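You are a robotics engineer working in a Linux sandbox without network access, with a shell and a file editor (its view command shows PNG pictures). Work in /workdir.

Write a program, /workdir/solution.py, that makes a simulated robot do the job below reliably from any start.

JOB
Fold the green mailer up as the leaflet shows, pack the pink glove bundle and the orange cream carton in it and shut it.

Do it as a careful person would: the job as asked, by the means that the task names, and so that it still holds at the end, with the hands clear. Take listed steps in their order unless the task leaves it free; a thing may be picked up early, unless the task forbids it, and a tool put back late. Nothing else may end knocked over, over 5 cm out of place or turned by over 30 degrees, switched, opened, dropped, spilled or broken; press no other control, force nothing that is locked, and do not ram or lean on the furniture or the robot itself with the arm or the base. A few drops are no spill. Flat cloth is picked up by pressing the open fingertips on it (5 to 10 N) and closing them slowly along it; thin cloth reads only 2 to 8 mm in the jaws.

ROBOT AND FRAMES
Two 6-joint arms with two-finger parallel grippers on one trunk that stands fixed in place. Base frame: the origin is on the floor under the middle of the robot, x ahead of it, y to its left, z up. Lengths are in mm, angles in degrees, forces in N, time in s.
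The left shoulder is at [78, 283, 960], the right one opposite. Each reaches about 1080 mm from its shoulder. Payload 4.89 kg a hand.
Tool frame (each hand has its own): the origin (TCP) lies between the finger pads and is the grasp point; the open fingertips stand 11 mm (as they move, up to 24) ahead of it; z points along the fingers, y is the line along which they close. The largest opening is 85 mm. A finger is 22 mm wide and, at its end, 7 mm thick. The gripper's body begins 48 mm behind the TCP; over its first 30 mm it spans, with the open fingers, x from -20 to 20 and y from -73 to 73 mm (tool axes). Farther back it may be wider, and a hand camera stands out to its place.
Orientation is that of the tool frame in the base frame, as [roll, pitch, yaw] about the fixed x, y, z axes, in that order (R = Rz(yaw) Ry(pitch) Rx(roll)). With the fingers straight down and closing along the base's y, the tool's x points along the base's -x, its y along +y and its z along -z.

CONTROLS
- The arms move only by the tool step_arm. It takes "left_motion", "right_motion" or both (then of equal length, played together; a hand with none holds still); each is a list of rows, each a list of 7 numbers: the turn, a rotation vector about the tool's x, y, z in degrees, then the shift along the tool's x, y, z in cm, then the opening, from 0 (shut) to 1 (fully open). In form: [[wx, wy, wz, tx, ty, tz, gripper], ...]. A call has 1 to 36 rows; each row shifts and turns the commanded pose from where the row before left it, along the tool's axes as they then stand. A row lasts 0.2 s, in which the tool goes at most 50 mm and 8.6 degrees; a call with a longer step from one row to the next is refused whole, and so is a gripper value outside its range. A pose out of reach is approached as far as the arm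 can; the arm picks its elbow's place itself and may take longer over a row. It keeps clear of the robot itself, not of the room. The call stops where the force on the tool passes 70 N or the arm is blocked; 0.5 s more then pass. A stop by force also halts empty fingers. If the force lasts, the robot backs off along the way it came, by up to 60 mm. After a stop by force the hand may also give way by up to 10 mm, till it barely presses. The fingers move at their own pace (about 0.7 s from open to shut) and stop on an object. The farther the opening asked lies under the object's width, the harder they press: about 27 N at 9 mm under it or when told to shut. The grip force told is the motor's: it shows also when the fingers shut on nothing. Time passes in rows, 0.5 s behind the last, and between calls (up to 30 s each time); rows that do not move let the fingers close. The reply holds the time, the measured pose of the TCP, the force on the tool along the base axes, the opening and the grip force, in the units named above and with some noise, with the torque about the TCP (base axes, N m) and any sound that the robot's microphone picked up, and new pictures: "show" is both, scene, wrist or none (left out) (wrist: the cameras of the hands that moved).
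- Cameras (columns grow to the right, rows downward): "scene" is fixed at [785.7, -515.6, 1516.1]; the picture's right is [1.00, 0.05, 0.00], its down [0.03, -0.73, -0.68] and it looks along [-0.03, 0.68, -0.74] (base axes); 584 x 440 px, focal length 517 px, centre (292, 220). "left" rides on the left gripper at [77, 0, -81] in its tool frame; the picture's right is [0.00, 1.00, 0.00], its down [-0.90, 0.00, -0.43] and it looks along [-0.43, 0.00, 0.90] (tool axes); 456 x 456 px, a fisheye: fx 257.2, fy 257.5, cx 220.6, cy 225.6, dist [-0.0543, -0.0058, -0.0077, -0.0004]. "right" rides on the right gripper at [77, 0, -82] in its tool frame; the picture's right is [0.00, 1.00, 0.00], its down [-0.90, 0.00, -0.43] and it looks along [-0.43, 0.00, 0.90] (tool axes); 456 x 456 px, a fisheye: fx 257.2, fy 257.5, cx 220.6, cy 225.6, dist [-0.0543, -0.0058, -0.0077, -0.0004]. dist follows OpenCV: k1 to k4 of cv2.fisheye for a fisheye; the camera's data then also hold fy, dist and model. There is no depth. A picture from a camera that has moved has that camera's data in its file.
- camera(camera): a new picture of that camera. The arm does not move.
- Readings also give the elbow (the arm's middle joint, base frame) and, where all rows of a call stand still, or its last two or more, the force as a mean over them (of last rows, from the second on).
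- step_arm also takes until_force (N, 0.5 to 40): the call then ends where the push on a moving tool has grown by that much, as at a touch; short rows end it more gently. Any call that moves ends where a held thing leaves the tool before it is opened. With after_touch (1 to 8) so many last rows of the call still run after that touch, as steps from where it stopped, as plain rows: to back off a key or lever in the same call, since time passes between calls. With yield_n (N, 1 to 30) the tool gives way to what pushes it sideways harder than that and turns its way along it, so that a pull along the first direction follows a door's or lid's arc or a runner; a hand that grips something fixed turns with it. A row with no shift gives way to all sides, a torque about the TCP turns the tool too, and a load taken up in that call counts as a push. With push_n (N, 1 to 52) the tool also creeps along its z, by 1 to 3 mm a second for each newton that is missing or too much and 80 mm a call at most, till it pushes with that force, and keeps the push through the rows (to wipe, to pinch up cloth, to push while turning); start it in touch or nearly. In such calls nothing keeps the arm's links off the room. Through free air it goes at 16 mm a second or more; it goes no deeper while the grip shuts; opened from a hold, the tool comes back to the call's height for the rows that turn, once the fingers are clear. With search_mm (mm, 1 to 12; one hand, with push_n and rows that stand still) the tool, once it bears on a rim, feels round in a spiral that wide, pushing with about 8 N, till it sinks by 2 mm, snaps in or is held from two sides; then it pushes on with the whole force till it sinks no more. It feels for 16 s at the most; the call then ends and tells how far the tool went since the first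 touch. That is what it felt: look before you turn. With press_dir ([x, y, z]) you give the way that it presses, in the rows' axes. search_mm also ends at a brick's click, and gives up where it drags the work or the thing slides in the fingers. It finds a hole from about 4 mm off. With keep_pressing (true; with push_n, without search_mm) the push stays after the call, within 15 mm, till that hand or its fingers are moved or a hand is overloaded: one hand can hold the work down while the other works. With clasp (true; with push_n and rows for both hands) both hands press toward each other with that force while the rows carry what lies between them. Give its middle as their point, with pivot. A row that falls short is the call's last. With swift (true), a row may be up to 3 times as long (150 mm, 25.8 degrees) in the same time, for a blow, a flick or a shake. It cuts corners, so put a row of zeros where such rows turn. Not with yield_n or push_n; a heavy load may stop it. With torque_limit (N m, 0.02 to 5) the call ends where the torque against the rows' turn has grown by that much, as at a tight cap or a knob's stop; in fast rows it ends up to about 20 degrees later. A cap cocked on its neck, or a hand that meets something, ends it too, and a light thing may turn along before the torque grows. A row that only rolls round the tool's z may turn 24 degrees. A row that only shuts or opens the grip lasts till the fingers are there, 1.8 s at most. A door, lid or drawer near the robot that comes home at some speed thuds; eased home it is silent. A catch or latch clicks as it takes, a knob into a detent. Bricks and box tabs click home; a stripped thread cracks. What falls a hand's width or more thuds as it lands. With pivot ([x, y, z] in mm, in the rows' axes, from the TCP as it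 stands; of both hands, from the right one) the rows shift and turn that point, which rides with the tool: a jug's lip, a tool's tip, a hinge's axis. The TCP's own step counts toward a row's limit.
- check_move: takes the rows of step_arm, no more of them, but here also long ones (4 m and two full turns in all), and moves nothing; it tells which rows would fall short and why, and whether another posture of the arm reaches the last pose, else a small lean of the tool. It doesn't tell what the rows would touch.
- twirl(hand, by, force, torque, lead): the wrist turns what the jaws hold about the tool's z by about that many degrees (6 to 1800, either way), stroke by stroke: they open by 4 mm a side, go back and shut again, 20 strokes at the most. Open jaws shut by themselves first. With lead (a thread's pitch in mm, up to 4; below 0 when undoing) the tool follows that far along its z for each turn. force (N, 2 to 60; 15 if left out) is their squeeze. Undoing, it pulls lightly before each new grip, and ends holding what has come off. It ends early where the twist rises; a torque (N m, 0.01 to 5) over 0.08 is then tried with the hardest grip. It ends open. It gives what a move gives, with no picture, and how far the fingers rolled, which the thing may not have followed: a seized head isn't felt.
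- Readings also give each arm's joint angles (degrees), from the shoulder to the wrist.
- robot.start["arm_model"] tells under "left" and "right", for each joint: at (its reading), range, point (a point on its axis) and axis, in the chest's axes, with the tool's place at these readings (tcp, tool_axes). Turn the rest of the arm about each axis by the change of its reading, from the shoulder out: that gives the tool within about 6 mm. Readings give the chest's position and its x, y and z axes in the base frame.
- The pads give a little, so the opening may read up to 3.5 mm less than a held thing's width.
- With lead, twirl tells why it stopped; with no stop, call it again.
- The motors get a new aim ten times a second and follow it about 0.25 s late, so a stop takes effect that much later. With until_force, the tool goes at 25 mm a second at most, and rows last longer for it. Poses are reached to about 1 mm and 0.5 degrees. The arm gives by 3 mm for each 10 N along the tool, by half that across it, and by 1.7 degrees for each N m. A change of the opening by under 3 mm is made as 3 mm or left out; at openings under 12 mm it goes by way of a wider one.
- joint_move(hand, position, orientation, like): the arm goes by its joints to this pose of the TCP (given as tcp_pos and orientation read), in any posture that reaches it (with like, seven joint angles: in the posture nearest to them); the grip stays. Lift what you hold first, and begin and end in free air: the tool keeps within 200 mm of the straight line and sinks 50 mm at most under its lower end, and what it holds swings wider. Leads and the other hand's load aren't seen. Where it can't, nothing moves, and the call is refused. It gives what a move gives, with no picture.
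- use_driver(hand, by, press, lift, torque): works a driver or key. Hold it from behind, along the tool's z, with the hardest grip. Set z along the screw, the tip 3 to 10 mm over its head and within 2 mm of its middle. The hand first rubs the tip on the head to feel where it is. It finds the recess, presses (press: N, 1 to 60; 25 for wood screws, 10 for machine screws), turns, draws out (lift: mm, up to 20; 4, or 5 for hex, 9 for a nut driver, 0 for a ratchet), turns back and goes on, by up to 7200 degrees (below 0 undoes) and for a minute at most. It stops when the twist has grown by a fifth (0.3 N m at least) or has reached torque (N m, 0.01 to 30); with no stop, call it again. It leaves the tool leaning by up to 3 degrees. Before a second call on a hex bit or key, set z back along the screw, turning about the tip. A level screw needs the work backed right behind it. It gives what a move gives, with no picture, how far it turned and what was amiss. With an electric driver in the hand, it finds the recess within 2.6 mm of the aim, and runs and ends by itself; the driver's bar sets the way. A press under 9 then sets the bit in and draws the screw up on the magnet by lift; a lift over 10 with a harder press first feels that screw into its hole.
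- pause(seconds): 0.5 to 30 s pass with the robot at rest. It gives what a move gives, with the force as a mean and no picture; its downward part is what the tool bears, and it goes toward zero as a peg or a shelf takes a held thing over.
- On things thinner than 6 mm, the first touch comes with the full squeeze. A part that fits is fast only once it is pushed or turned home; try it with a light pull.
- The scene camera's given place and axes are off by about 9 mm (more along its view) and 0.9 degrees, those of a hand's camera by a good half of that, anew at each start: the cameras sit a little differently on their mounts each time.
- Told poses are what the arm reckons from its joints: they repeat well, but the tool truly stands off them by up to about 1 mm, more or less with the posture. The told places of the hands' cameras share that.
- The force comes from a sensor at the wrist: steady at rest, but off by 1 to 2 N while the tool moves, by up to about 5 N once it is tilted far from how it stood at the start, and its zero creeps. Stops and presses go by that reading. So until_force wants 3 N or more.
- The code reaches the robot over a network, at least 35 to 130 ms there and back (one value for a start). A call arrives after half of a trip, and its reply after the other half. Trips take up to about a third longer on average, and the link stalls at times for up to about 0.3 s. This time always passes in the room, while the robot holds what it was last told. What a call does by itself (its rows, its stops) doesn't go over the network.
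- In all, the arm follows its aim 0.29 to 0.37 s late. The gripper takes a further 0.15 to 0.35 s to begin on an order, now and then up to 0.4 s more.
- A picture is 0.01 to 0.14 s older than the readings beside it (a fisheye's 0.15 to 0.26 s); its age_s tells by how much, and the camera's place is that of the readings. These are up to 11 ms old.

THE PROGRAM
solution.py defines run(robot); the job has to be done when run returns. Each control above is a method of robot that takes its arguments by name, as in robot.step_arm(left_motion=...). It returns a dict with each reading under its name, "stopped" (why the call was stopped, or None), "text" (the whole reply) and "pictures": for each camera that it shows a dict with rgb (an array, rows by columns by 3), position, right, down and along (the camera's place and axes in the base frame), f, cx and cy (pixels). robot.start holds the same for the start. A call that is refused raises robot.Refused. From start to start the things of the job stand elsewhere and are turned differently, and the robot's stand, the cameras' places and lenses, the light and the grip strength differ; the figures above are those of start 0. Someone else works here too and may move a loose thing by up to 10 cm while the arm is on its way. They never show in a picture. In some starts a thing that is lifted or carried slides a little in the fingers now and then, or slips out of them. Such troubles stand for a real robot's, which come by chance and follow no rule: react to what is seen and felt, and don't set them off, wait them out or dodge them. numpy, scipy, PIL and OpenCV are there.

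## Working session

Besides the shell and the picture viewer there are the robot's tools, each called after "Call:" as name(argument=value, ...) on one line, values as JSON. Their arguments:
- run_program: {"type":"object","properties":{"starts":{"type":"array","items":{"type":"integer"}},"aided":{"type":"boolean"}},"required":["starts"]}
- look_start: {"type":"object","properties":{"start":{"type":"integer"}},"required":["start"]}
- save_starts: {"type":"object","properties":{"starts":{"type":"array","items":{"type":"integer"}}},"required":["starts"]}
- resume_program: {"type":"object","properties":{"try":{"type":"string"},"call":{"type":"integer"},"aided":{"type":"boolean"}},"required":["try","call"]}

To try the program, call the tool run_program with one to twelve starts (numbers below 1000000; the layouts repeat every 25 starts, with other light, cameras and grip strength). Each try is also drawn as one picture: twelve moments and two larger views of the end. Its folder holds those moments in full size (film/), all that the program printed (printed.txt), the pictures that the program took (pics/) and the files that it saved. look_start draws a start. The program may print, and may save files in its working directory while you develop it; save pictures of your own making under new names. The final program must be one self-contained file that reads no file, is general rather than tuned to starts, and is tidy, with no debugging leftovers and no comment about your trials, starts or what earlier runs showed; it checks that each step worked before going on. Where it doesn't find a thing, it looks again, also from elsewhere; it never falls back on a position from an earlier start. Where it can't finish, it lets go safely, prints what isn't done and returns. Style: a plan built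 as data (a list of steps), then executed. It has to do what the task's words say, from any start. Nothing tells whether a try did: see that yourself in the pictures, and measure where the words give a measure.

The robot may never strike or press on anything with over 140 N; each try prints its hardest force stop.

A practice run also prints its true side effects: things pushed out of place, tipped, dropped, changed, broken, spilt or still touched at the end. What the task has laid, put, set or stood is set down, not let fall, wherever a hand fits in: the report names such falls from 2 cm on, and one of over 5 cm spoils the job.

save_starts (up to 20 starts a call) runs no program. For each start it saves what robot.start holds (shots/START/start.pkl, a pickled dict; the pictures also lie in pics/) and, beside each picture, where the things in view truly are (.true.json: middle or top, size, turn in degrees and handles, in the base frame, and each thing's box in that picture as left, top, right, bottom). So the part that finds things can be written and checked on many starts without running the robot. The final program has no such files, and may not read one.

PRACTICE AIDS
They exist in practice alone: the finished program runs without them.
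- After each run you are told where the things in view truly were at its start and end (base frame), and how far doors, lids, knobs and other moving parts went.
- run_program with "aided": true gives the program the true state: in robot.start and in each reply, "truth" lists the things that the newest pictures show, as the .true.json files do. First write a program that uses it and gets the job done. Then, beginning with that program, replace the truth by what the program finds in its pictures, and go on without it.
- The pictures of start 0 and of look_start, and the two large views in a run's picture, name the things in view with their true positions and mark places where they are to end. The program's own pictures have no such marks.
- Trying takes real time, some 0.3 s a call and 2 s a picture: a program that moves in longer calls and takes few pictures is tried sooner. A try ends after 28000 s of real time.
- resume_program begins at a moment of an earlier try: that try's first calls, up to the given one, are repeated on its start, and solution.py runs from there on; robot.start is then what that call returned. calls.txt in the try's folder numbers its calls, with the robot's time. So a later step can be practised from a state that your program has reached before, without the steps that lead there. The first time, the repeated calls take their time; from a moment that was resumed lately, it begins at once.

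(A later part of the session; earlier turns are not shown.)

```bash
cd /workdir && dev/key.sh runs/030*
```

```text
030_start27 [416] t=726 #15 shut  | [24]left | front 142,-14 | rest 85,-6 (saw 85.6) | sq9.2:86,86,70 | c, c | sq9.2:87,89,71 | c, c | gripr52.0 | [316]left | down 24 | down -3 | gripr38.0 | down 1 | gripr38.0 | down 0
  last 
030_start29 [438] t=773 #15 shut  | [24]left | front 142,-14 | rest 85,-14 (saw 84.9) | sq9.6:86,86,70 | c, c | sq9.2:87,89,71 | c, c | nudge | gripr53.6 | down 1 | gripr52.4 | down 10 | gripr41.2 | down 3 | gripr38.7 | down 0
  last 
030_start30 [495] t=806 #15 shut  | [24]left | front 143,-16 | rest 86,-8 (saw 85.4) | sq9.2:86,86,69 | 
  XX [189] roll_side:1137 [ 17.8 86.8 119.6] [ 68.7 -70. 164.1] | 
  >> Could not roll the left side over: the tabs of the left wall did not click home
   | sq9.2:86,87,70 | c, c | sq9.2:88,89,70 | c, c | nudge | gripr53.2 | down 0 | gripr52.0 | down 13 | [424]left | gripr38.0 | down 1 | gripr38.0 | down 0
  last 
030_start35 [412] t=716 #15 shut  | [24]left | [37]left | front 143,-16 | rest 86,-8 (saw 85.5) | sq9.2:86,87,70 | c, c | sq9.7:88,88,74 | c, c | gripr52.1 | down 11 | gripr38.9 | down -2
  last rwt=95
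030_start41 [464] t=759 #14 pack  | [24]left | front 143,-17 | rest 86,-9 (saw 86.2) | sq9.3:86,86,71 | c, c | sq9.3:87,89,71 | c, c | gripr51.9 | down 1 | gripr51.9 | [327]left | 
  XX [327] move:596<go:602<travel:627<put_in:1365<fetch:1388<pack:1401 [-15.5 168.1 170.2] [ 35.5 -170.3 105.7] | 
  >> Could not pack the pink glove bundle: stopped in row 6 (right hand): the held thing left the tool; the commanded pose is now the measured one
   | gripr51.9 | down 11 | gripr41.5 | down 1 | gripr39.7 | 
  XX [415] pick:1310<fetch:1387<pack:1401 [-14.7 167.7 170.3] [ 97.3 -179.7 67.9] | 
  >> Could not pack the orange cream carton: the orange cream carton is not in the hand
   | down -0 | gripr39.1 | down 3 | 
  XX [476] shut_lid:1184 [-44.5 -1.9 117.2] [ -8.1 -101.8 81.7] | 
  >> Could not shut the lid: something is in the lid's way
   | 
  >> Could not shut the lid: the right hand cannot reach its next place
   | 
  XX [499] travel:626<travel:746<arrive:751<hold_down:799<hold_rim:809<shut_lid:1167 [ 15.2 -169.9 170.1] [ 4. 170.5 170.1] | 
  >> Could not shut the lid: the right hand cannot reach its next place
   | 
  XX [511] travel:626<travel:746<arrive:751<hold_down:799<hold_rim:809<shut_lid:1167 [ 15.1 -170.7 169.9] [ 4.1 170.5 170. ] | 
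  >> Could not shut the lid: the right hand cannot reach its next place
  
  last l=33 tf=60
030_start46 [415] t=715 #15 shut  | [24]left | [37]left | front 142,-16 | rest 85,-7 (saw 84.4) | sq9.2:86,86,70 | c, c | sq9.2:87,89,71 | c, c | gripr52.0 | down 13 | gripr38.8 | down 2
  last 
```

```bash
cd /workdir; ls; wc -l src/*; cat src/80_plan.py; cat dev/final.sh; cat dev/build.sh
```

```text
__pycache__
bak
dev
pics
runs
shots
solution.py
src
start0
tmp
  101 src/10_geometry.py
   78 src/20_model.py
  270 src/30_vision.py
  180 src/40_motion.py
  235 src/50_bench.py
  336 src/60_steps.py
  213 src/70_packing.py
   72 src/80_plan.py
 1485 total
# ---------------------------------------------------------------- the plan

def folding_in(side, flap, handle):
    return f"fold in the {side} {flap}", fold_in, (side, flap, handle), [f"{side} {flap}"]


def rolling_over(side):
    return f"roll the {side} side over", roll_side, (side,), [f"{side} {part}" for part in SIDE_PARTS]


PLAN = [    # what is to be done, the function and its arguments, and the creases that it folds
    ("find the mailer and the tray", survey, (), []),
    ("raise the front wall", raise_front_wall, (), ["front wall"]),
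    ("slide the mailer to where both hands reach it", slide_to_work_spot, (), []),
    ("raise the back wall", raise_back_wall, ("left",), ["back wall"]),
    folding_in("right", "back ear", "lid"),
    folding_in("left", "front ear", "front wall"),
    folding_in("right", "front ear", "front wall"),
    folding_in("left", "back ear", "lid"),
    rolling_over("left"),
    rolling_over("right"),
    folding_in("right", "lid wing", "lid"),
    folding_in("left", "lid wing", "lid corner"),
    ("crease the tuck flap", fold_flap, (), ["lid", "tuck flap"]),
    (f"pack the {GLOVES.name}", pack, (GLOVES,), []),
    (f"pack the {CARTON.name}", pack, (CARTON,), []),
    ("shut the lid", shut_lid, (), ["lid", "tuck flap"]),
]
TRIES = 4


def recover(bench, creases):
    """Set down or let go of what is held, take the hands clear and look anew how the mailer stands."""
    hands, trouble = bench.hands, (Failed, bench.robot.Refused)
    for hand in sorted(SIDE, key=lambda hand: hand in bench.grasps or hand in hands.sunk):
        with suppress(*trouble):
            if hand in bench.loads and hands.holds(hand):
                height = (hands.aim[hand] @ inverse(bench.loads[hand]))[2, 3] - bench.state["z"]
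                lower(bench, hand, raised(hands.aim[hand], -height))
        with suppress(*trouble):
            release(bench, hand, 20 if hands.holds(hand) else 0)
            if hands.aim[hand][2, 3] < bench.state["z"] + 240:
                hands.go(hand, [raised(backed(hands.aim[hand], 70), 30)], pace=20)
    bench.grasps.clear()
    bench.loads.clear()
    for hand in SIDE:
        with suppress(*trouble):
            bench.park(hand)
            if bench.tray is not None:
                bench.watch(hand)
    if bench.tray is not None:
        bench.reassess(creases)


def run(robot):
    bench = Bench(robot)
    for number, (words, action, arguments, creases) in enumerate(PLAN):
        for _ in range(TRIES):
            try:
                if bench.displaced and action is not slide_to_work_spot:
                    bench.free_hands()
                    slide_to_work_spot(bench)
                    bench.free_hands()
                action(bench, *arguments)
                break
            except (Failed, robot.Refused) as trouble:
                print(f"Could not {words}: {trouble}")
                recover(bench, creases)
        else:
            print("Not done:", "; ".join(step[0] for step in PLAN[number:]))
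            return
    print("The mailer is folded, packed and shut.")
#!/bin/bash
# final.sh : src/* without the dev lines -> solution.py
cd /workdir; cat src/*.py | grep -vE '^\s+(say\(|(self|bench)\.note\()' > solution.py; python3 -m py_compile solution.py; grep -nE 'say\(|note\(|truth' solution.py; wc -l solution.py
#!/bin/bash
# usage: build.sh [overlay...]  -> solution.py (src/* + overlays)
cd /workdir; cat src/*.py > dev/core.py; cat src/*.py "$@" > solution.py; python3 -m py_compile solution.py
```

```bash
cd /workdir; cat src/40_motion.py src/50_bench.py
```

```text
# ---------------------------------------------------------------- moving

WIDE = 85.0                 # the largest opening
FINGER = (11.0, 7.5)        # half the width and the thickness of a finger


def tip_length(opening):
    """How far the fingertips stand ahead of the TCP; they swing on links."""
    return np.sqrt(57.5 ** 2 - (opening / 2 - 5.5) ** 2) - 33.0


def pointing(azimuth, lean, roll=0):
    """Tool axes with the fingers `lean` off straight down toward `azimuth`; at roll 0 the camera is on top."""
    return spin(Z, azimuth) @ spin(Y, -lean) @ np.diag([1.0, -1, -1]) @ spin(Z, roll)


def tips_at(point, axes, opening=0):
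    """The tool pose that has the middle of the fingertips at this point."""
    return frame(axes, point - tip_length(opening) * axes[:, 2])


def tips_on(point, normal, axes, opening=0):
    """The tool pose in which the fingertips just touch a plane, over this point of it."""
    bulk = abs(normal @ axes[:, :2]) @ (FINGER[0], FINGER[1] + opening / 2)
    return tips_at(point + bulk * normal, axes, opening)


def backed(pose, distance):
    return pose @ shift(-distance * Z)


def raised(pose, height):
    return shift(height * Z) @ pose


def subdivided(paths, pace, swing):
    """Fill in equally long lists of poses, so that no step is longer than `pace` or turns more than `swing`."""
    filled = [[path[0]] for path in paths]
    for i in range(1, len(paths[0])):
        size = max(max(np.divide(gap(path[i - 1], path[i]), (pace, swing))) for path in paths)
        for path, fine in zip(paths, filled):
            fine += [blend(path[i - 1], path[i], share) for share in steps(0, 1, 1 / max(size - 1e-6, 1))]
    return filled


class Arm:
    """The kinematics of one arm, to tell beforehand whether it can follow a path."""

    def __init__(self, start, hand):
        model = start["arm_model"][hand]
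        self.real = np.linalg.norm(model["axis"], axis=1) > 0.5
        self.rest, self.points, self.limits = (np.array(model[k])[self.real] for k in ("at", "point", "range"))
        self.axes = unit(model["axis"])[self.real]
        self.chest = frame(np.transpose(start["chest axes"]), start["chest position"])
        self.tool = frame(np.transpose(model["tool_axes"]), model["tcp"])
        self.base = moved(self.chest, self.points[0])

    def forward(self, joints):
        """The tool's pose, and each joint's point and axis."""
        pose, points, axes = self.chest, [], []
        for point, axis, angle in zip(self.points, self.axes, joints - self.rest):
            points.append(moved(pose, point))
            axes.append(pose[:3, :3] @ axis)
            pose = pose @ turn(axis, angle, point)
        return pose @ self.tool, np.array(points), np.array(axes)

    def follow(self, joints, path, margin=4):
        """The joint angles at the end of the path, or None if it leaves the arm's range."""
        for goal in subdivided([path], 60, 15)[0]:
            for _ in range(12):
                pose, points, axes = self.forward(joints)
                error = np.r_[goal[:3, 3] - pose[:3, 3], 200 * pose[:3, :3] @ np.radians(twist(pose, goal))]
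                if np.linalg.norm(error) < 1:
                    break
                slopes = np.c_[np.cross(axes, pose[:3, 3] - points), 200 * axes]
                change = np.degrees(np.linalg.solve(slopes @ slopes.T + 25 * np.eye(len(joints)), slopes @ error))
                joints = joints + change / max(1, abs(change).max() / 10)
            else:
                return None
            if (joints < self.limits[:, 0] + margin).any() or (joints > self.limits[:, 1] - margin).any():
                return None
        return joints


class Hands:
    """Both hands, moved through poses in the base frame."""

    def __init__(self, robot):
        self.robot, self.reply = robot, robot.start
        self.arms = {hand: Arm(robot.start, hand) for hand in SIDE}
        self.aim = {hand: self.pose(hand) for hand in SIDE}
        self.opening = dict.fromkeys(SIDE, WIDE)
        self.sunk = set()   # hands whose commanded pose has crept ahead in a press
        self.heard = ""

    def pose(self, hand):
        axes = Rotation.from_euler("xyz", self.reply[f"{hand}_orientation"], degrees=True).as_matrix()
        return frame(axes, self.reply[f"{hand}_tcp_pos"])

    def force(self, hand):
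        return np.array(self.reply[f"{hand}_ft_force"])

    def width(self, hand):
        return self.reply[f"{hand}_grip_width"]

    def holds(self, hand):
        return self.reply[f"{hand}_grasp_force"] > 6 and self.width(hand) > 1

    def can(self, hand, path):
        arm = self.arms[hand]
        return arm.follow(np.array(self.reply[f"{hand}_joint angles"])[arm.real], [self.aim[hand], *path]) is not None

    def rows(self, hand, path):
        return {f"{hand}_motion": [
            np.r_[twist(a, b), (inverse(a) @ b)[:3, 3] / 10, self.opening[hand] / WIDE].round(6).tolist()
            for a, b in zip(path, path[1:])]}

    def clears_body(self, hand, path):
        return "fall short" not in self.robot.check_move(**self.rows(hand, [self.aim[hand], *path]))["text"]

    def move(self, paths, openings=None, pace=45, swing=8.4, rest=0, laden=False, **options):
        """Play the hands' paths together. Tells whether a touch that was asked for ended them."""
        self.opening.update(openings or {})
        self.sunk.update(paths if "push_n" in options else ())
        count = max(len(path) for path in paths.values())
        whole = [[self.aim[hand], *path] for hand, path in paths.items()]
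        fine = subdivided([path + path[-1:] * (1 + count + rest - len(path)) for path in whole], pace, swing)
        while len(fine[0]) > 1:
            pieces = {hand: path[:37] for hand, path in zip(paths, fine)}
            rows = {}
            for hand, piece in pieces.items():
                rows.update(self.rows(hand, piece))
            self.reply = self.robot.step_arm(**rows, **options)
            self.heard += self.reply["text"]
            stopped = self.reply["stopped"]
            astray = any(max(gap(pieces[hand][-1], self.pose(hand))) > 15 for hand in set(pieces) - self.sunk)
            for hand, piece in pieces.items():
                self.aim[hand] = self.pose(hand) if stopped or astray or hand in self.sunk else piece[-1]
                if "push_n" not in options and piece[-1][2, 3] - piece[0][2, 3] > 25:
                    self.sunk.discard(hand)
            if stopped and "left the tool" in stopped and not laden:
                row = int(re.search(r"\d+|$", stopped).group() or 1)
                fine = subdivided([[self.aim[hand], *path[row:]] for hand, path in zip(paths, fine)], pace, swing)
            elif stopped and "until_force" in options:
                return True
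            elif stopped or astray:
                raise Failed(stopped or "a hand fell short of its aim")
            else:
                fine = [path[36:] for path in fine]
        return False

    def go(self, hand, path, opening=None, **options):
        return self.move({hand: path}, None if opening is None else {hand: opening}, **options)

    def grip(self, hand, opening):
        if opening != self.opening[hand]:
            self.go(hand, [], opening, rest=3)

    def press(self, hand, force, path=(), **options):
        """Push straight down with this force."""
        self.go(hand, list(path), push_n=force, press_dir=(-self.aim[hand][2, :3]).tolist(), **options)

    def route(self, hand, goal, height=0):
        """A path through free air, no lower than `height`, on which the wrist turns the way that it can."""
        start = self.aim[hand]
        up, over = (raised(pose, max(0, height - pose[2, 3])) for pose in (start, goal))
        middle = (up[:3, 3] + over[:3, 3]) / 2
        unwound = frame(pointing(bearing(self.arms[hand].base - middle), 0), middle)
        for path in ([up, over, goal], [up, unwound, over, goal]):
            if self.can(hand, path):
                return path
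        return None

    def travel(self, hand, goal, height=0, opening=None, **options):
        path = self.route(hand, goal, height)
        if path is None:
            raise Failed(f"the {hand} hand cannot reach its next place")
        self.go(hand, path, opening, **options)


# ---------------------------------------------------------------- the workplace

LENS = np.array([77.0, 0, -81])             # a hand's camera, in the tool's frame
GAZE = np.array([-sin(15), 0, cos(15)])     # the middle of what it sees clear of the fingers
TRAY_FLOOR = 4
HANDLES = {     # the panel, the fingertips on its left half, and the hand's lean to that side
    "front wall": ("front wall", (-94, 30), 35),
    "lid": ("lid", (210, 48), 65),
    "lid corner": ("lid", (216, 45), 48),
    "tuck flap": ("tuck flap", (255, 15), 25),
}


class Bench:
    """The hands, and what is known of the mailer, the table and the cameras."""

    def __init__(self, robot):
        self.robot, self.hands = robot, Hands(robot)
        self.state = {"x": 0, "y": 0, "z": 750, "yaw": 0, **dict.fromkeys(PANELS, 0)}
        for camera in ("scene", *SIDE):
            self.state.update(dict.fromkeys(mount_spread(camera), 0))
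        self.seen = []      # the views that the state was last fitted to
        self.edge = None    # a frame on the table's near edge, with x into the table
        self.spot = None    # where the mailer is worked on, once it has been brought there
        self.tray = None    # points of the tray
        self.grasps = {}    # for a hand that pinches the mailer: the panel, and the tool's pose on the flat blank
        self.loads = {}     # for a hand that carries one of the goods: the tool's pose in that thing's frame
        self.stack = CARD   # height of the box's floor with what is packed on it
        self.drawn = False  # whether the tray has been drawn nearer; it may not go farther than that

    @property
    def mailer(self):
        return mailer_frame(self.state)

    @property
    def near_hand(self):
        return min(SIDE, key=lambda hand: np.linalg.norm(self.hands.arms[hand].base - self.mailer[:3, 3]))

    @property
    def tray_middle(self):
        return np.array([*cv2.minAreaRect(self.tray[:, :2].astype(np.float32))[0], self.state["z"] + TRAY_FLOOR])

    @property
    def tray_hand(self):
        return "right" if self.tray_middle[1] < self.state["y"] else "left"

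    def rims(self):
        return np.vstack([moved(pose, PANELS[name].rim) for name, pose in panel_frames(self.state).items()])

    @property
    def displaced(self):
        return self.spot is not None and max(np.divide(gap(self.spot, self.mailer), (45, 15))) > 1

    def check_place(self):
        if self.displaced:
            raise Failed("the mailer has left its place")

    def in_box(self, pose):
        return (abs(moved(inverse(self.mailer), pose[:3, 3])[:2]) < (HALF_DEPTH, HALF_WIDTH)).all()

    # ------------------------------------------------------------ looking

    def views(self, *cameras):
        return [View(camera, self.robot.camera(camera=camera)["pictures"][camera]) for camera in cameras]

    def measure(self, *folds):
        """Look where the mailer lies and how its raised walls and these creases stand. Tells how far it has moved."""
        views, before = self.views("scene", *SIDE), self.mailer
        folds += tuple(wall for wall in ("front wall", "back wall") if self.state[wall] > 20)
        strides, spread = dict.fromkeys(folds, 16), {"x": 10, "y": 10, "yaw": 4, **dict.fromkeys(folds, 15)}
        state = refined(views, climbed(views, self.state, strides), spread)
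        if misfit(views, state) > 0.03:
            guesses = [self.state, *(searched(view, self.state) for view in views)]
            guess = max((climbed(views, guess, {"x": 12, "y": 12, "yaw": 6, **strides}) for guess in guesses),
                        key=lambda trial: support(views, trial))
            if misfit(views, anew := refined(views, guess, spread)) < 0.7 * misfit(views, state):
                state = anew
        self.state, self.seen = state, views
        self.note(views, folds)
        distance, angle = gap(before, self.mailer)
        return distance + 2 * angle

    def reassess(self, creases):
        """Measure the mailer when these creases may stand anyhow. Those that show in no outline stay as reckoned."""
        self.measure()
        trials = [{**self.state, **dict(zip(creases, angles))}
                  for angles in product(range(-30, 91, 10 * max(1, len(creases))), repeat=len(creases))]
        best = max(trials, key=lambda trial: support(self.seen, trial))
        if support(self.seen, best) > support(self.seen, self.state) + 200:
            self.state = best
            self.measure(*creases)

    def sighted(self, good, view):
        """The pose of one of the goods, in the box, on the tray or on the table, and how well the view bears it out."""
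        pose, share = good.found(view, self.state, self.state["z"] + self.stack)
        if pose is None or self.in_box(pose):
            return pose, share
        drawn = good.silhouette(view, self.state, pose)
        around = (cv2.dilate(drawn.astype(np.uint8), np.ones((15, 15), np.uint8)) > 0) & ~drawn
        on_tray = view.blue[around].sum() > 0.3 * around.sum()
        return good.found(view, self.state, self.state["z"] + TRAY_FLOOR * on_tray)

    def lookouts(self, hand, point):
        """Poses within reach, and not cramped, from which a hand's camera sees this point."""
        base, s = self.hands.arms[hand].base, SIDE[hand]
        for aside, lean, roll, distance in ((0, 20, 180, 330), (0, 35, 90, 290), (50, 50, 0, 270),
                                            (0, 0, 180, 330), (90, 40, 0, 270), (90, 20, 90, 300)):
            axes = pointing(bearing(point - base) - s * aside, lean, s * roll)
            pose = frame(axes, point - axes @ (LENS + distance * GAZE))
            wrist = backed(pose, 240)[:3, 3] - base
            if wrist[0] > 100 and np.hypot(*wrist[:2]) > 260 and self.reaches(hand, [pose]):
                yield pose

    # ------------------------------------------------------------ going places

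    def travel(self, hand, goal, height=0, opening=None, **options):
        self.hands.travel(hand, goal, self.state["z"] + height, opening, **options)

    def arrive(self, hand, goal, height, opening, *folds):
        """Travel to goal(), a pose near the loose mailer, and follow if it is no longer where it was."""
        for _ in range(4):
            self.travel(hand, goal(), height, opening)
            if self.measure(*folds) < 12:
                return self.check_place()
        raise Failed("the mailer does not lie still")

    def reaches(self, hand, path):
        route = self.hands.route(hand, path[0])
        return route is not None and self.hands.can(hand, route + path[1:])

    def from_side(self, hand, lean, roll=90, slant=0):
        """Tool axes of a hand that reaches in from its own side of the mailer, with the camera toward the front.

        With a slant, it comes from nearer the front.
        """
        s = SIDE[hand]
        return pointing(self.state["yaw"] - s * (90 - slant), lean, s * roll)

    def watch(self, hand, distance=170):
        """Take a hand out to its own side, from where its camera sees the mailer."""
        place = self.mailer[:3, 3] + (-10, SIDE[hand] * distance, distance)
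        self.travel(hand, frame(pointing(-90 * SIDE[hand], 50), place), 150, WIDE)

    def park(self, hand):
        self.travel(hand, frame(pointing(180, 0), self.hands.arms[hand].base + (380, 0, 40)), 250, WIDE)

    def lift_off(self, hand, height=100):
        self.hands.go(hand, [raised(self.hands.aim[hand], height)], pace=30, rest=1)

    # ------------------------------------------------------------ handling the card

    def against(self, panel, point, axes, folds=None, opening=0, toward=None):
        """The tool pose whose fingertips touch the outside of a panel, with the creases at these angles.

        With `toward`, only the finger that lies that way (in the mailer's frame) touches it.
        """
        pose = panel_frames({**self.state, **(folds or {})})[panel]
        spot, normal = moved(pose, (*point, 0)), -pose[:3, 2]
        if toward is None:
            return tips_on(spot, normal, axes, opening)
        aside = axes[:, 1] * np.sign(axes[:, 1] @ self.mailer[:3, :3] @ toward) * (opening + FINGER[1]) / 2
        bulk = abs(normal @ axes[:, :2]) @ (FINGER[0], FINGER[1] / 2)
        return tips_at(spot + bulk * normal - aside, axes, opening)

    def hold_down(self, hand, point, attitude, force, opening=0, *folds):
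        """Press on this point of the mailer, and keep pressing. The attitude is as for from_side."""
        def touching(height):
            return raised(tips_on(moved(self.mailer, point), Z, self.from_side(hand, *attitude), opening), height)

        self.arrive(hand, lambda: touching(40), 120, opening, *folds)
        self.hands.go(hand, [touching(20), touching(3)], pace=10)
        free = self.hands.force(hand)
        self.hands.press(hand, force, rest=6, keep_pressing=True)
        say(self, "holding", hand, (self.hands.pose(hand) - touching(0))[:3, 3])
        if (self.hands.force(hand) - free)[2] < force / 2 or abs(self.hands.pose(hand) - touching(0))[2, 3] > 5:
            raise Failed("the mailer is not held down")

    def hold_rim(self, hand):
        """Lay two fingertips on top of a side wall, which leaves the way free for the lid."""
        self.hold_down(hand, (-8, SIDE[hand] * 83.5, WALL + CARD), (75, 0), 20, 60)

    def pinch(self, hand, handle, approach=True):
        """Take a panel by one of its free edges."""
        hands, s = self.hands, SIDE[hand]
        panel, (x, y), lean = HANDLES[handle]
        along = -PANELS[panel].outward * cos(lean) - s * Y * sin(lean)
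        across = PANELS[panel].outward * sin(lean) - s * Y * cos(lean)
        grasp = tips_at(np.array([x, s * y, CARD / 2]), np.transpose([across, np.cross(along, across), along]))
        self.grasps[hand] = panel, grasp
        if approach:
            self.arrive(hand, lambda: backed(self.carrying(hand), 110), 110, 50)
            hands.go(hand, [backed(self.carrying(hand), 90)])
        hands.go(hand, [self.carrying(hand)], pace=20)
        hands.grip(hand, 0)
        say(self, "pinched", hand)
        self.check_pinch(hand)

    def check_pinch(self, hand):
        if not 1 < self.hands.width(hand) < 6:
            raise Failed(f"the {self.grasps[hand][0]} is not between the fingers")

    def carrying(self, hand, changes=None):
        """The pose of a pinching hand, were the mailer's state changed so."""
        panel, grasp = self.grasps[hand]
        return panel_frames({**self.state, **(changes or {})})[panel] @ grasp

    def bend(self, hand, folds, **options):
        """Lead the pinched panel so that the creases come to these angles."""
        changes = {crease: angle - self.state[crease] for crease, angle in folds.items()}
        shares = steps(0, 1, 5 / max(1, *map(abs, changes.values())))
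        path = [self.carrying(hand, {c: self.state[c] + share * changes[c] for c in folds}) for share in shares]
        self.hands.go(hand, path, **options)
        self.state.update(folds)
        self.check_pinch(hand)

    def hold_upright(self, hand, handle):
        """Have this hand hold the front wall, or the lid with the back wall, just short of square."""
        panel = HANDLES[handle][0]
        if self.grasps.get(hand, [None])[0] != panel:
            self.free_hands()
            self.pinch(hand, handle)
            self.bend(hand, {"back wall" if panel == "lid" else panel: 87})
            self.measure()

    def let_go(self, hand):
        self.hands.grip(hand, 40)
        self.hands.go(hand, [backed(self.hands.aim[hand], 100)], pace=25)
        del self.grasps[hand]

    def free_hands(self):
        for hand in list(self.grasps):
            self.let_go(hand)
            self.watch(hand)
```

```bash
cd /workdir; cat src/60_steps.py
```

```text
# ---------------------------------------------------------------- folding

def survey(bench):
    """Find the blank, true up all three cameras on its outline, and find the table's edge and the tray."""
    whole = {"x": 40, "y": 40, "z": 40, "yaw": 5}
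    for camera in ("scene", *SIDE):
        views = bench.views(camera)
        state = refined(views, searched(views[0], bench.state), whole)
        if misfit(views, state) < 0.1:
            break
    else:
        raise Failed("the flat mailer is not in sight")
    views = []
    for hand in SIDE:
        for pose in islice(bench.lookouts(hand, moved(mailer_frame(state), 30 * X)), 3):
            bench.travel(hand, pose, 130, WIDE)
            views += bench.views(hand)
        bench.park(hand)
    views += bench.views("scene")
    state = climbed(views[:-1], state, {"x": 12, "y": 12, "z": 12, "yaw": 2})
    state = climbed(views[-1:], state, {"scene pitch": 0.6, "scene pan": 0.6})
    for camera in ("scene", *SIDE):
        whole.update(mount_spread(camera))
    state = refined(views, state, whole, (12, 8, 5, 3, 2))
    if max(view.misfit(state) for view in views) > 0.03:
        raise Failed("the pictures do not agree on a flat blank")
    bench.state = state
    bench.note(views, ())
    bench.edge = table_edge(views, state)
    bench.tray = tray_points(views, state)


def lifting_point(hand, lie):
    """Where this hand gets under the front wall of a blank that lies so to the table's edge."""
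    return np.array([-108, np.clip(SIDE[hand] * 35 + 2 * bearing(lie[:, 0]), -45, 45), 0])


def slide_to_edge(bench, hand):
    """Slide the blank under two fingertips till its front wall stands out over the edge, facing the other arm."""
    hands = bench.hands
    tray = moved(inverse(bench.edge), bench.tray)[:, 1]
    away = -np.sign(tray.mean())
    spot = bench.edge @ shift(away * max(0, (away * tray).max() + 270) * Y)
    lie = turn(Z, np.clip(bearing(-moved(inverse(spot), hands.arms[OTHER[hand]].base)), -55, 55))
    inset = -moved(lie, lifting_point(OTHER[hand], lie))[0] - 38
    goal = spot @ shift((inset, away * max(0, -45 * away * lie[1, 0]), 0)) @ lie
    tips = tips_at(np.array([10, 0, CARD]), pointing(180, 0), WIDE)
    for _ in range(5):
        bench.arrive(hand, lambda: raised(bench.mailer @ tips, 110), 150, WIDE)
        off = bench.edge[:3, :3].T @ (bench.mailer - goal)[:3, 3]
        if abs(off[0]) < 12 and abs(off[1]) < 30 and gap(goal, bench.mailer)[1] < 12:
            return
        hands.go(hand, [raised(bench.mailer @ tips, 30), raised(bench.mailer @ tips, 4)], pace=25)
        hands.press(hand, 14, rest=6)
        distance, angle = gap(bench.mailer, goal)
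        detour = shift(away * max(0, min(300, 7 * angle - distance)) / 2 * bench.edge[:3, 1])    # it turns only while it travels
        held = inverse(bench.mailer) @ hands.aim[hand]
        hands.press(hand, 14, [detour @ blend(bench.mailer, goal, 0.5) @ held, goal @ held], pace=8, swing=3)
        bench.lift_off(hand, 40)
        bench.state.update(x=goal[0, 3], y=goal[1, 3], yaw=bearing(goal[:, 0]))
    raise Failed("the blank does not slide to the table's edge")


def raise_front_wall(bench):
    """Push the front wall up from below and well past upright, since the crease springs back."""
    hands, holder = bench.hands, bench.near_hand
    hand = OTHER[holder]
    s, start = SIDE[hand], bench.state["front wall"] - 8
    if start < 20:
        slide_to_edge(bench, holder)
    bench.hold_down(holder, (22, -s * 35, CARD), (30, 90, s * bench.state["yaw"]), 30)
    lie = inverse(bench.edge) @ bench.mailer
    point = lifting_point(hand, lie)
    if start < 20 and moved(lie, point)[0] > -20:
        raise Failed("the front wall does not stand out over the table's edge")
    way = wrapped(bearing(moved(bench.mailer, point) - hands.arms[hand].base) - bench.state["yaw"])

    def pushing(angle):
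        return bench.against("front wall", point[:2], axes, {"front wall": angle})

    for slant in np.clip(2 * way, -35, 35) - s * np.arange(0, 25, 6):
        axes = pointing(bench.state["yaw"] + slant, 40, -90 * s)
        under = raised(pushing(start + 8), -32)
        route = hands.route(hand, shift(-38 * bench.mailer[:3, 0]) @ under, bench.state["z"] + 100)
        if route is not None and hands.clears_body(hand, route):
            break
    else:
        raise Failed("no hand gets under the front wall")
    hands.go(hand, route, 0)
    hands.go(hand, [under, *map(pushing, steps(start, 149, 8))], pace=9, rest=2)
    say(bench, f"front {slant:.0f}", hand, look=hand)
    bench.robot.pause(seconds=30)
    hands.go(hand, [*map(pushing, steps(149, 60, 12))], pace=14)
    hands.go(hand, [raised(backed(hands.aim[hand], 60), 70)])
    bench.lift_off(holder)
    bench.watch(holder)
    bench.measure("front wall", "left front ear", "right front ear")
    if bench.state["front wall"] < 80:
        raise Failed("the front wall does not stand")


def work_spot(bench):
    """A place for the mailer, square to the robot and clear of the tray, that both hands reach well."""
    def reach(spot):
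        return max(np.linalg.norm((spot - arm.base)[:2]) for arm in bench.hands.arms.values())

    rims = moved(inverse(bench.mailer), bench.rims())
    for inset in range(160, 111, -8):
        spots = [moved(bench.edge, (inset, along, 0)) for along in range(-300, 301, 10)]
        spots = [spot for spot in spots if clearance(rims + spot, bench.tray) > 35]
        if not spots:
            raise Failed("there is no room to work")
        if min(map(reach, spots)) < 830:
            break
    return shift(min(spots, key=reach))


def slide_to_work_spot(bench):
    """Take the mailer by its front wall and slide it over the table."""
    hand, bench.spot = OTHER[bench.near_hand], None
    bench.pinch(hand, "front wall")
    goal = bench.spot = work_spot(bench)
    held = inverse(bench.mailer) @ bench.carrying(hand)
    bench.park(OTHER[hand])
    path = [raised(pose @ held, 3) for pose in subdivided([[bench.mailer, goal]], 20, 5)[0]]
    bench.hands.go(hand, path + [goal @ held], pace=20)
    bench.state.update(x=goal[0, 3], y=goal[1, 3], yaw=0)
    bench.watch(OTHER[hand])
    bench.check_pinch(hand)
    if bench.measure() > 25:
        raise Failed("the mailer did not follow the hand")


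def slip_under(bench, hand, point, axes, roll, opening=0):
    """Tip the pinched mailer sideways, lay the free fingertips under its raised side and let it down on them."""
    hands, holder, s = bench.hands, OTHER[hand], SIDE[hand]
    under = tips_on(moved(bench.mailer, (*point, 8)), Z, axes, opening)
    bench.travel(hand, shift(s * 45 * bench.mailer[:3, 1]) @ under, 130, opening)
    level = hands.aim[holder]
    far_end = moved(bench.mailer, (0, -s * (218 if bench.state[f"{holder} outer wall"] < 45 else 90), 0))
    tipping = [turn(bench.mailer[:3, 0], s * angle, far_end) @ level for angle in steps(0, roll, 2)]
    hands.go(holder, tipping)
    say(bench, "tipped", holder, look=hand)
    hands.go(hand, [under], pace=15)
    hands.go(holder, [*tipping[::-1], level])


def prop_up_lid(bench, hand):
    """Push the lid up from below while the floor is held, and take hold of it."""
    hands, holder, s = bench.hands, OTHER[hand], SIDE[hand]
    if holder not in bench.grasps:
        bench.free_hands()
        bench.pinch(holder, "front wall")
        bench.measure()
    axes = bench.from_side(hand, 66, 0)

    def pushing(angle, opening=50):
        return bench.against("lid", (186, s * 110), axes, {"back wall": angle}, opening, X)

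    slip_under(bench, hand, (157, s * 110), axes, 11, 50)   # one finger under the wing, one in the gap before it
    bench.let_go(holder)
    bench.hold_down(holder, (-12, 0, CARD), (24, 120, 30), 25, 0, "back wall")
    hands.go(hand, [*map(pushing, steps(10, 88, 5))], pace=15)
    hands.go(hand, [pushing(88, 16)], 16, pace=6, rest=2)
    say(bench, "back 90", hand, look=hand)
    bench.state["back wall"] = 90
    bench.pinch(hand, "lid", approach=False)
    bench.lift_off(holder)
    bench.watch(holder)


def raise_back_wall(bench, hand):
    """Take the lid and bend the back wall well over with it, so that it springs back to about upright."""
    if bench.state["back wall"] < 30:
        prop_up_lid(bench, hand)
    else:
        bench.pinch(hand, "lid")
    bench.bend(hand, {"back wall": 137}, rest=1)
    say(bench, "back 137", hand, look=OTHER[hand])
    bench.robot.pause(seconds=30)
    bench.bend(hand, {"back wall": 87})
    bench.measure()
    if bench.state["back wall"] < 75:
        raise Failed("the back wall does not stand")


def fold_in(bench, hand, flap, handle):
    """Push an ear or a wing round and well past square, while the other hand holds what it hangs on."""
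    hands, s, name = bench.hands, SIDE[hand], f"{hand} {flap}"
    bench.hold_upright(OTHER[hand], handle)
    point = ({"front ear": -84, "back ear": 84, "lid wing": 182}[flap], PANELS[name].crease[1] + s * 36)

    def pushing(angle):
        axes = bench.from_side(hand, 57, slant=np.interp(angle, (0, 70), (0, 28)) * (point[0] > 0))
        return bench.against(name, point, axes, {name: angle})

    start = min(0, bench.state[name]) - 20
    bench.travel(hand, shift(s * 60 * bench.mailer[:3, 1]) @ pushing(start), 150, 0)
    hands.go(hand, [pushing(start), *map(pushing, steps(start, 160, 10))], pace=12, rest=2)
    say(bench, f"{name} pushed", hand, look=hand)
    bench.robot.pause(seconds=10)
    hands.go(hand, [*map(pushing, steps(160, 70, 15)), backed(pushing(70), 100)], pace=20)
    bench.watch(hand)
    bench.state[name] = 90
    bench.reassess([name])
    if bench.state[name] < 70:
        raise Failed(f"the {name} does not stay in")


def roll_side(bench, hand):
    """Raise a side wall from below, push its inner half over the ears and press its tabs into the floor."""
    hands, s = bench.hands, SIDE[hand]
    outer, top, inner = (f"{hand} {part}" for part in SIDE_PARTS)
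    bench.hold_upright(OTHER[hand], "lid")
    for lean in (0, 10, 20, 30):    # a far hand has to lean in from the front
        tilt = spin(bench.mailer[:3, 1], -lean)
        upright = tilt @ bench.from_side(hand, 0)
        if bench.reaches(hand, [frame(upright, moved(bench.mailer, (0, -s * 20, 130)))]):
            break

    def raising(angle):
        axes = bench.from_side(hand, np.interp(angle, (10, 65), (55, 0)))
        axes = spin(bench.mailer[:3, 1], np.interp(angle, (30, 65), (0, -lean))) @ axes
        end = (np.interp(angle, (45, 65), (-32, -15)), s * 218.6, 0)
        rim = moved(panel_frames({**bench.state, outer: angle})[inner], end)
        return tips_at(rim + axes @ (0, s * FINGER[1], 19), axes)

    def rolling(angle):
        folds = {outer: 91, top: angle / 2, inner: angle / 2}
        return bench.against(inner, (-15, s * 198), upright, folds, WIDE, -s * Y)

    def righting(angle, tip, opening):
        return bench.against(outer, (-15, s * 120), tilt @ bench.from_side(hand, tip), {outer: angle}, opening, s * Y)

    hands.heard = ""
    outward, start = shift(s * 35 * bench.mailer[:3, 1]), max(10, bench.state[outer] - 5)
    if bench.state[top] + bench.state[inner] < 40:
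        if start > 10:
            bench.travel(hand, outward @ raising(start), 150, 0)
        else:
            slip_under(bench, hand, (-32, s * 198), bench.from_side(hand, 55), 9)
        hands.go(hand, [*map(raising, steps(start, 65, 5))], pace=14, rest=1)
        hands.grip(hand, WIDE)
        hands.go(hand, [*map(rolling, steps(-10, 100, 10))], pace=8)
    else:   # a wall that has sprung back is taken between the jaws from outside
        bench.travel(hand, backed(righting(45, 45, WIDE), 70), 150, WIDE)
        hands.go(hand, [righting(angle, 45, WIDE) for angle in range(45, 91, 15)], pace=10)
        for tip, opening in ((38, 74), (30, 63), (20, 52)):
            hands.go(hand, [righting(90, tip, opening)], pace=10)
            hands.grip(hand, opening)
    hands.go(hand, [tips_at(moved(bench.mailer, (-15, s * 85, 25)), upright)], pace=8, rest=1)
    for _ in range(3):
        hands.grip(hand, 0)
        hands.go(hand, [], rest=8)    # the tabs drag over the floor
        say(bench, "squeeze", hand, look=hand)
        if 7 < hands.width(hand) < 13:
            break
        hands.grip(hand, min(WIDE, hands.width(hand) + 6))
    else:
        raise Failed(f"the {hand} wall is not doubled over between the fingers")
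    for force in (35, 50):
        hands.grip(hand, 16)
        leaning = tips_at(moved(bench.mailer, (34, s * 85, 30)), pointing(bench.state["yaw"], 43, 180))
        hands.go(hand, [leaning], pace=8, rest=1)
        hands.grip(hand, 10.3)
        hands.press(hand, force, rest=8)     # the palm bears on the wall's top, the jaws guide it
        say(bench, "pressed", hand, look=hand)
        if "click" in hands.heard:
            break
    hands.grip(hand, 30)
    bench.lift_off(hand)
    if "click" not in hands.heard:
        raise Failed(f"the tabs of the {hand} wall did not click home")
    bench.state.update({outer: 90, top: 90, inner: 90, "front wall": 87, f"{hand} front ear": 90, f"{hand} back ear": 90})
    bench.watch(hand)
    bench.measure()


def fold_flap(bench):
    """Crease the tuck flap, and lean the lid back so that a hand fits into the box."""
    hand = bench.near_hand
    bench.free_hands()
    bench.measure("lid")
    bench.hold_rim(OTHER[hand])
    bench.pinch(hand, "tuck flap")
    bench.bend(hand, {"back wall": 85, "lid": -45, "tuck flap": 100}, rest=4)
    say(bench, "flap", hand, look=("scene", hand))
    bench.bend(hand, {"back wall": 89, "lid": -21, "tuck flap": 55})
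    bench.free_hands()
    bench.lift_off(OTHER[hand])
    bench.watch(OTHER[hand])
    bench.measure("lid", "tuck flap")
    if bench.state["tuck flap"] < 30 or bench.state["lid"] > -10:
        raise Failed("the flap is not creased or the lid does not lean back")


def shut_lid(bench):
    """Take the lid's front fold between the open jaws, steer the flap in behind the front wall and press it home."""
    hands, hand, opening = bench.hands, bench.near_hand, 38
    bench.measure("lid", "tuck flap")
    if 10 < bench.state["lid"] < 68:
        fold_flap(bench)
    bench.hold_rim(OTHER[hand])
    start = bench.state["lid"]

    def axes(lean):
        return pointing(bench.state["yaw"], lean, -90 * SIDE[hand])

    def cradling(lid):
        folds = {"back wall": 90, "lid": lid, "tuck flap": np.interp(lid - start, (0, 32), (bench.state["tuck flap"], 112))}
        return bench.against("tuck flap", (261, 0), axes(max(0, lid - 34)), folds, opening, -X)

    def pressing(lid):
        lean = np.interp(lid, (68, 88), (34, 0))
        return bench.against("lid", (197, 0), axes(lean), {"back wall": 90, "lid": lid}, opening, X)

    path = [*map(cradling, np.arange(68, start - 2, -3)[::-1]), *map(pressing, steps(68, 88, 2))]
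    bench.travel(hand, raised(path[0], 30), 250, opening)
    if hands.go(hand, path, pace=8, until_force=30):
        raise Failed("something is in the lid's way")
    say(bench, "lid 88", hand, look=OTHER[hand])
    hands.press(hand, 10, rest=6)
    say(bench, "pressed", hand, look=OTHER[hand])
    home = abs(hands.pose(hand) - pressing(91))[2, 3] < 5
    bench.lift_off(hand)
    bench.state.update({"back wall": 90, "lid": 90, "tuck flap": 90})
    bench.watch(hand)
    bench.measure("lid")
    bench.lift_off(OTHER[hand])
    bench.watch(OTHER[hand])
    bench.robot.pause(seconds=5)
    bench.measure("lid")
    if not home or bench.state["lid"] < 78:
        raise Failed("the lid does not stay shut")
```

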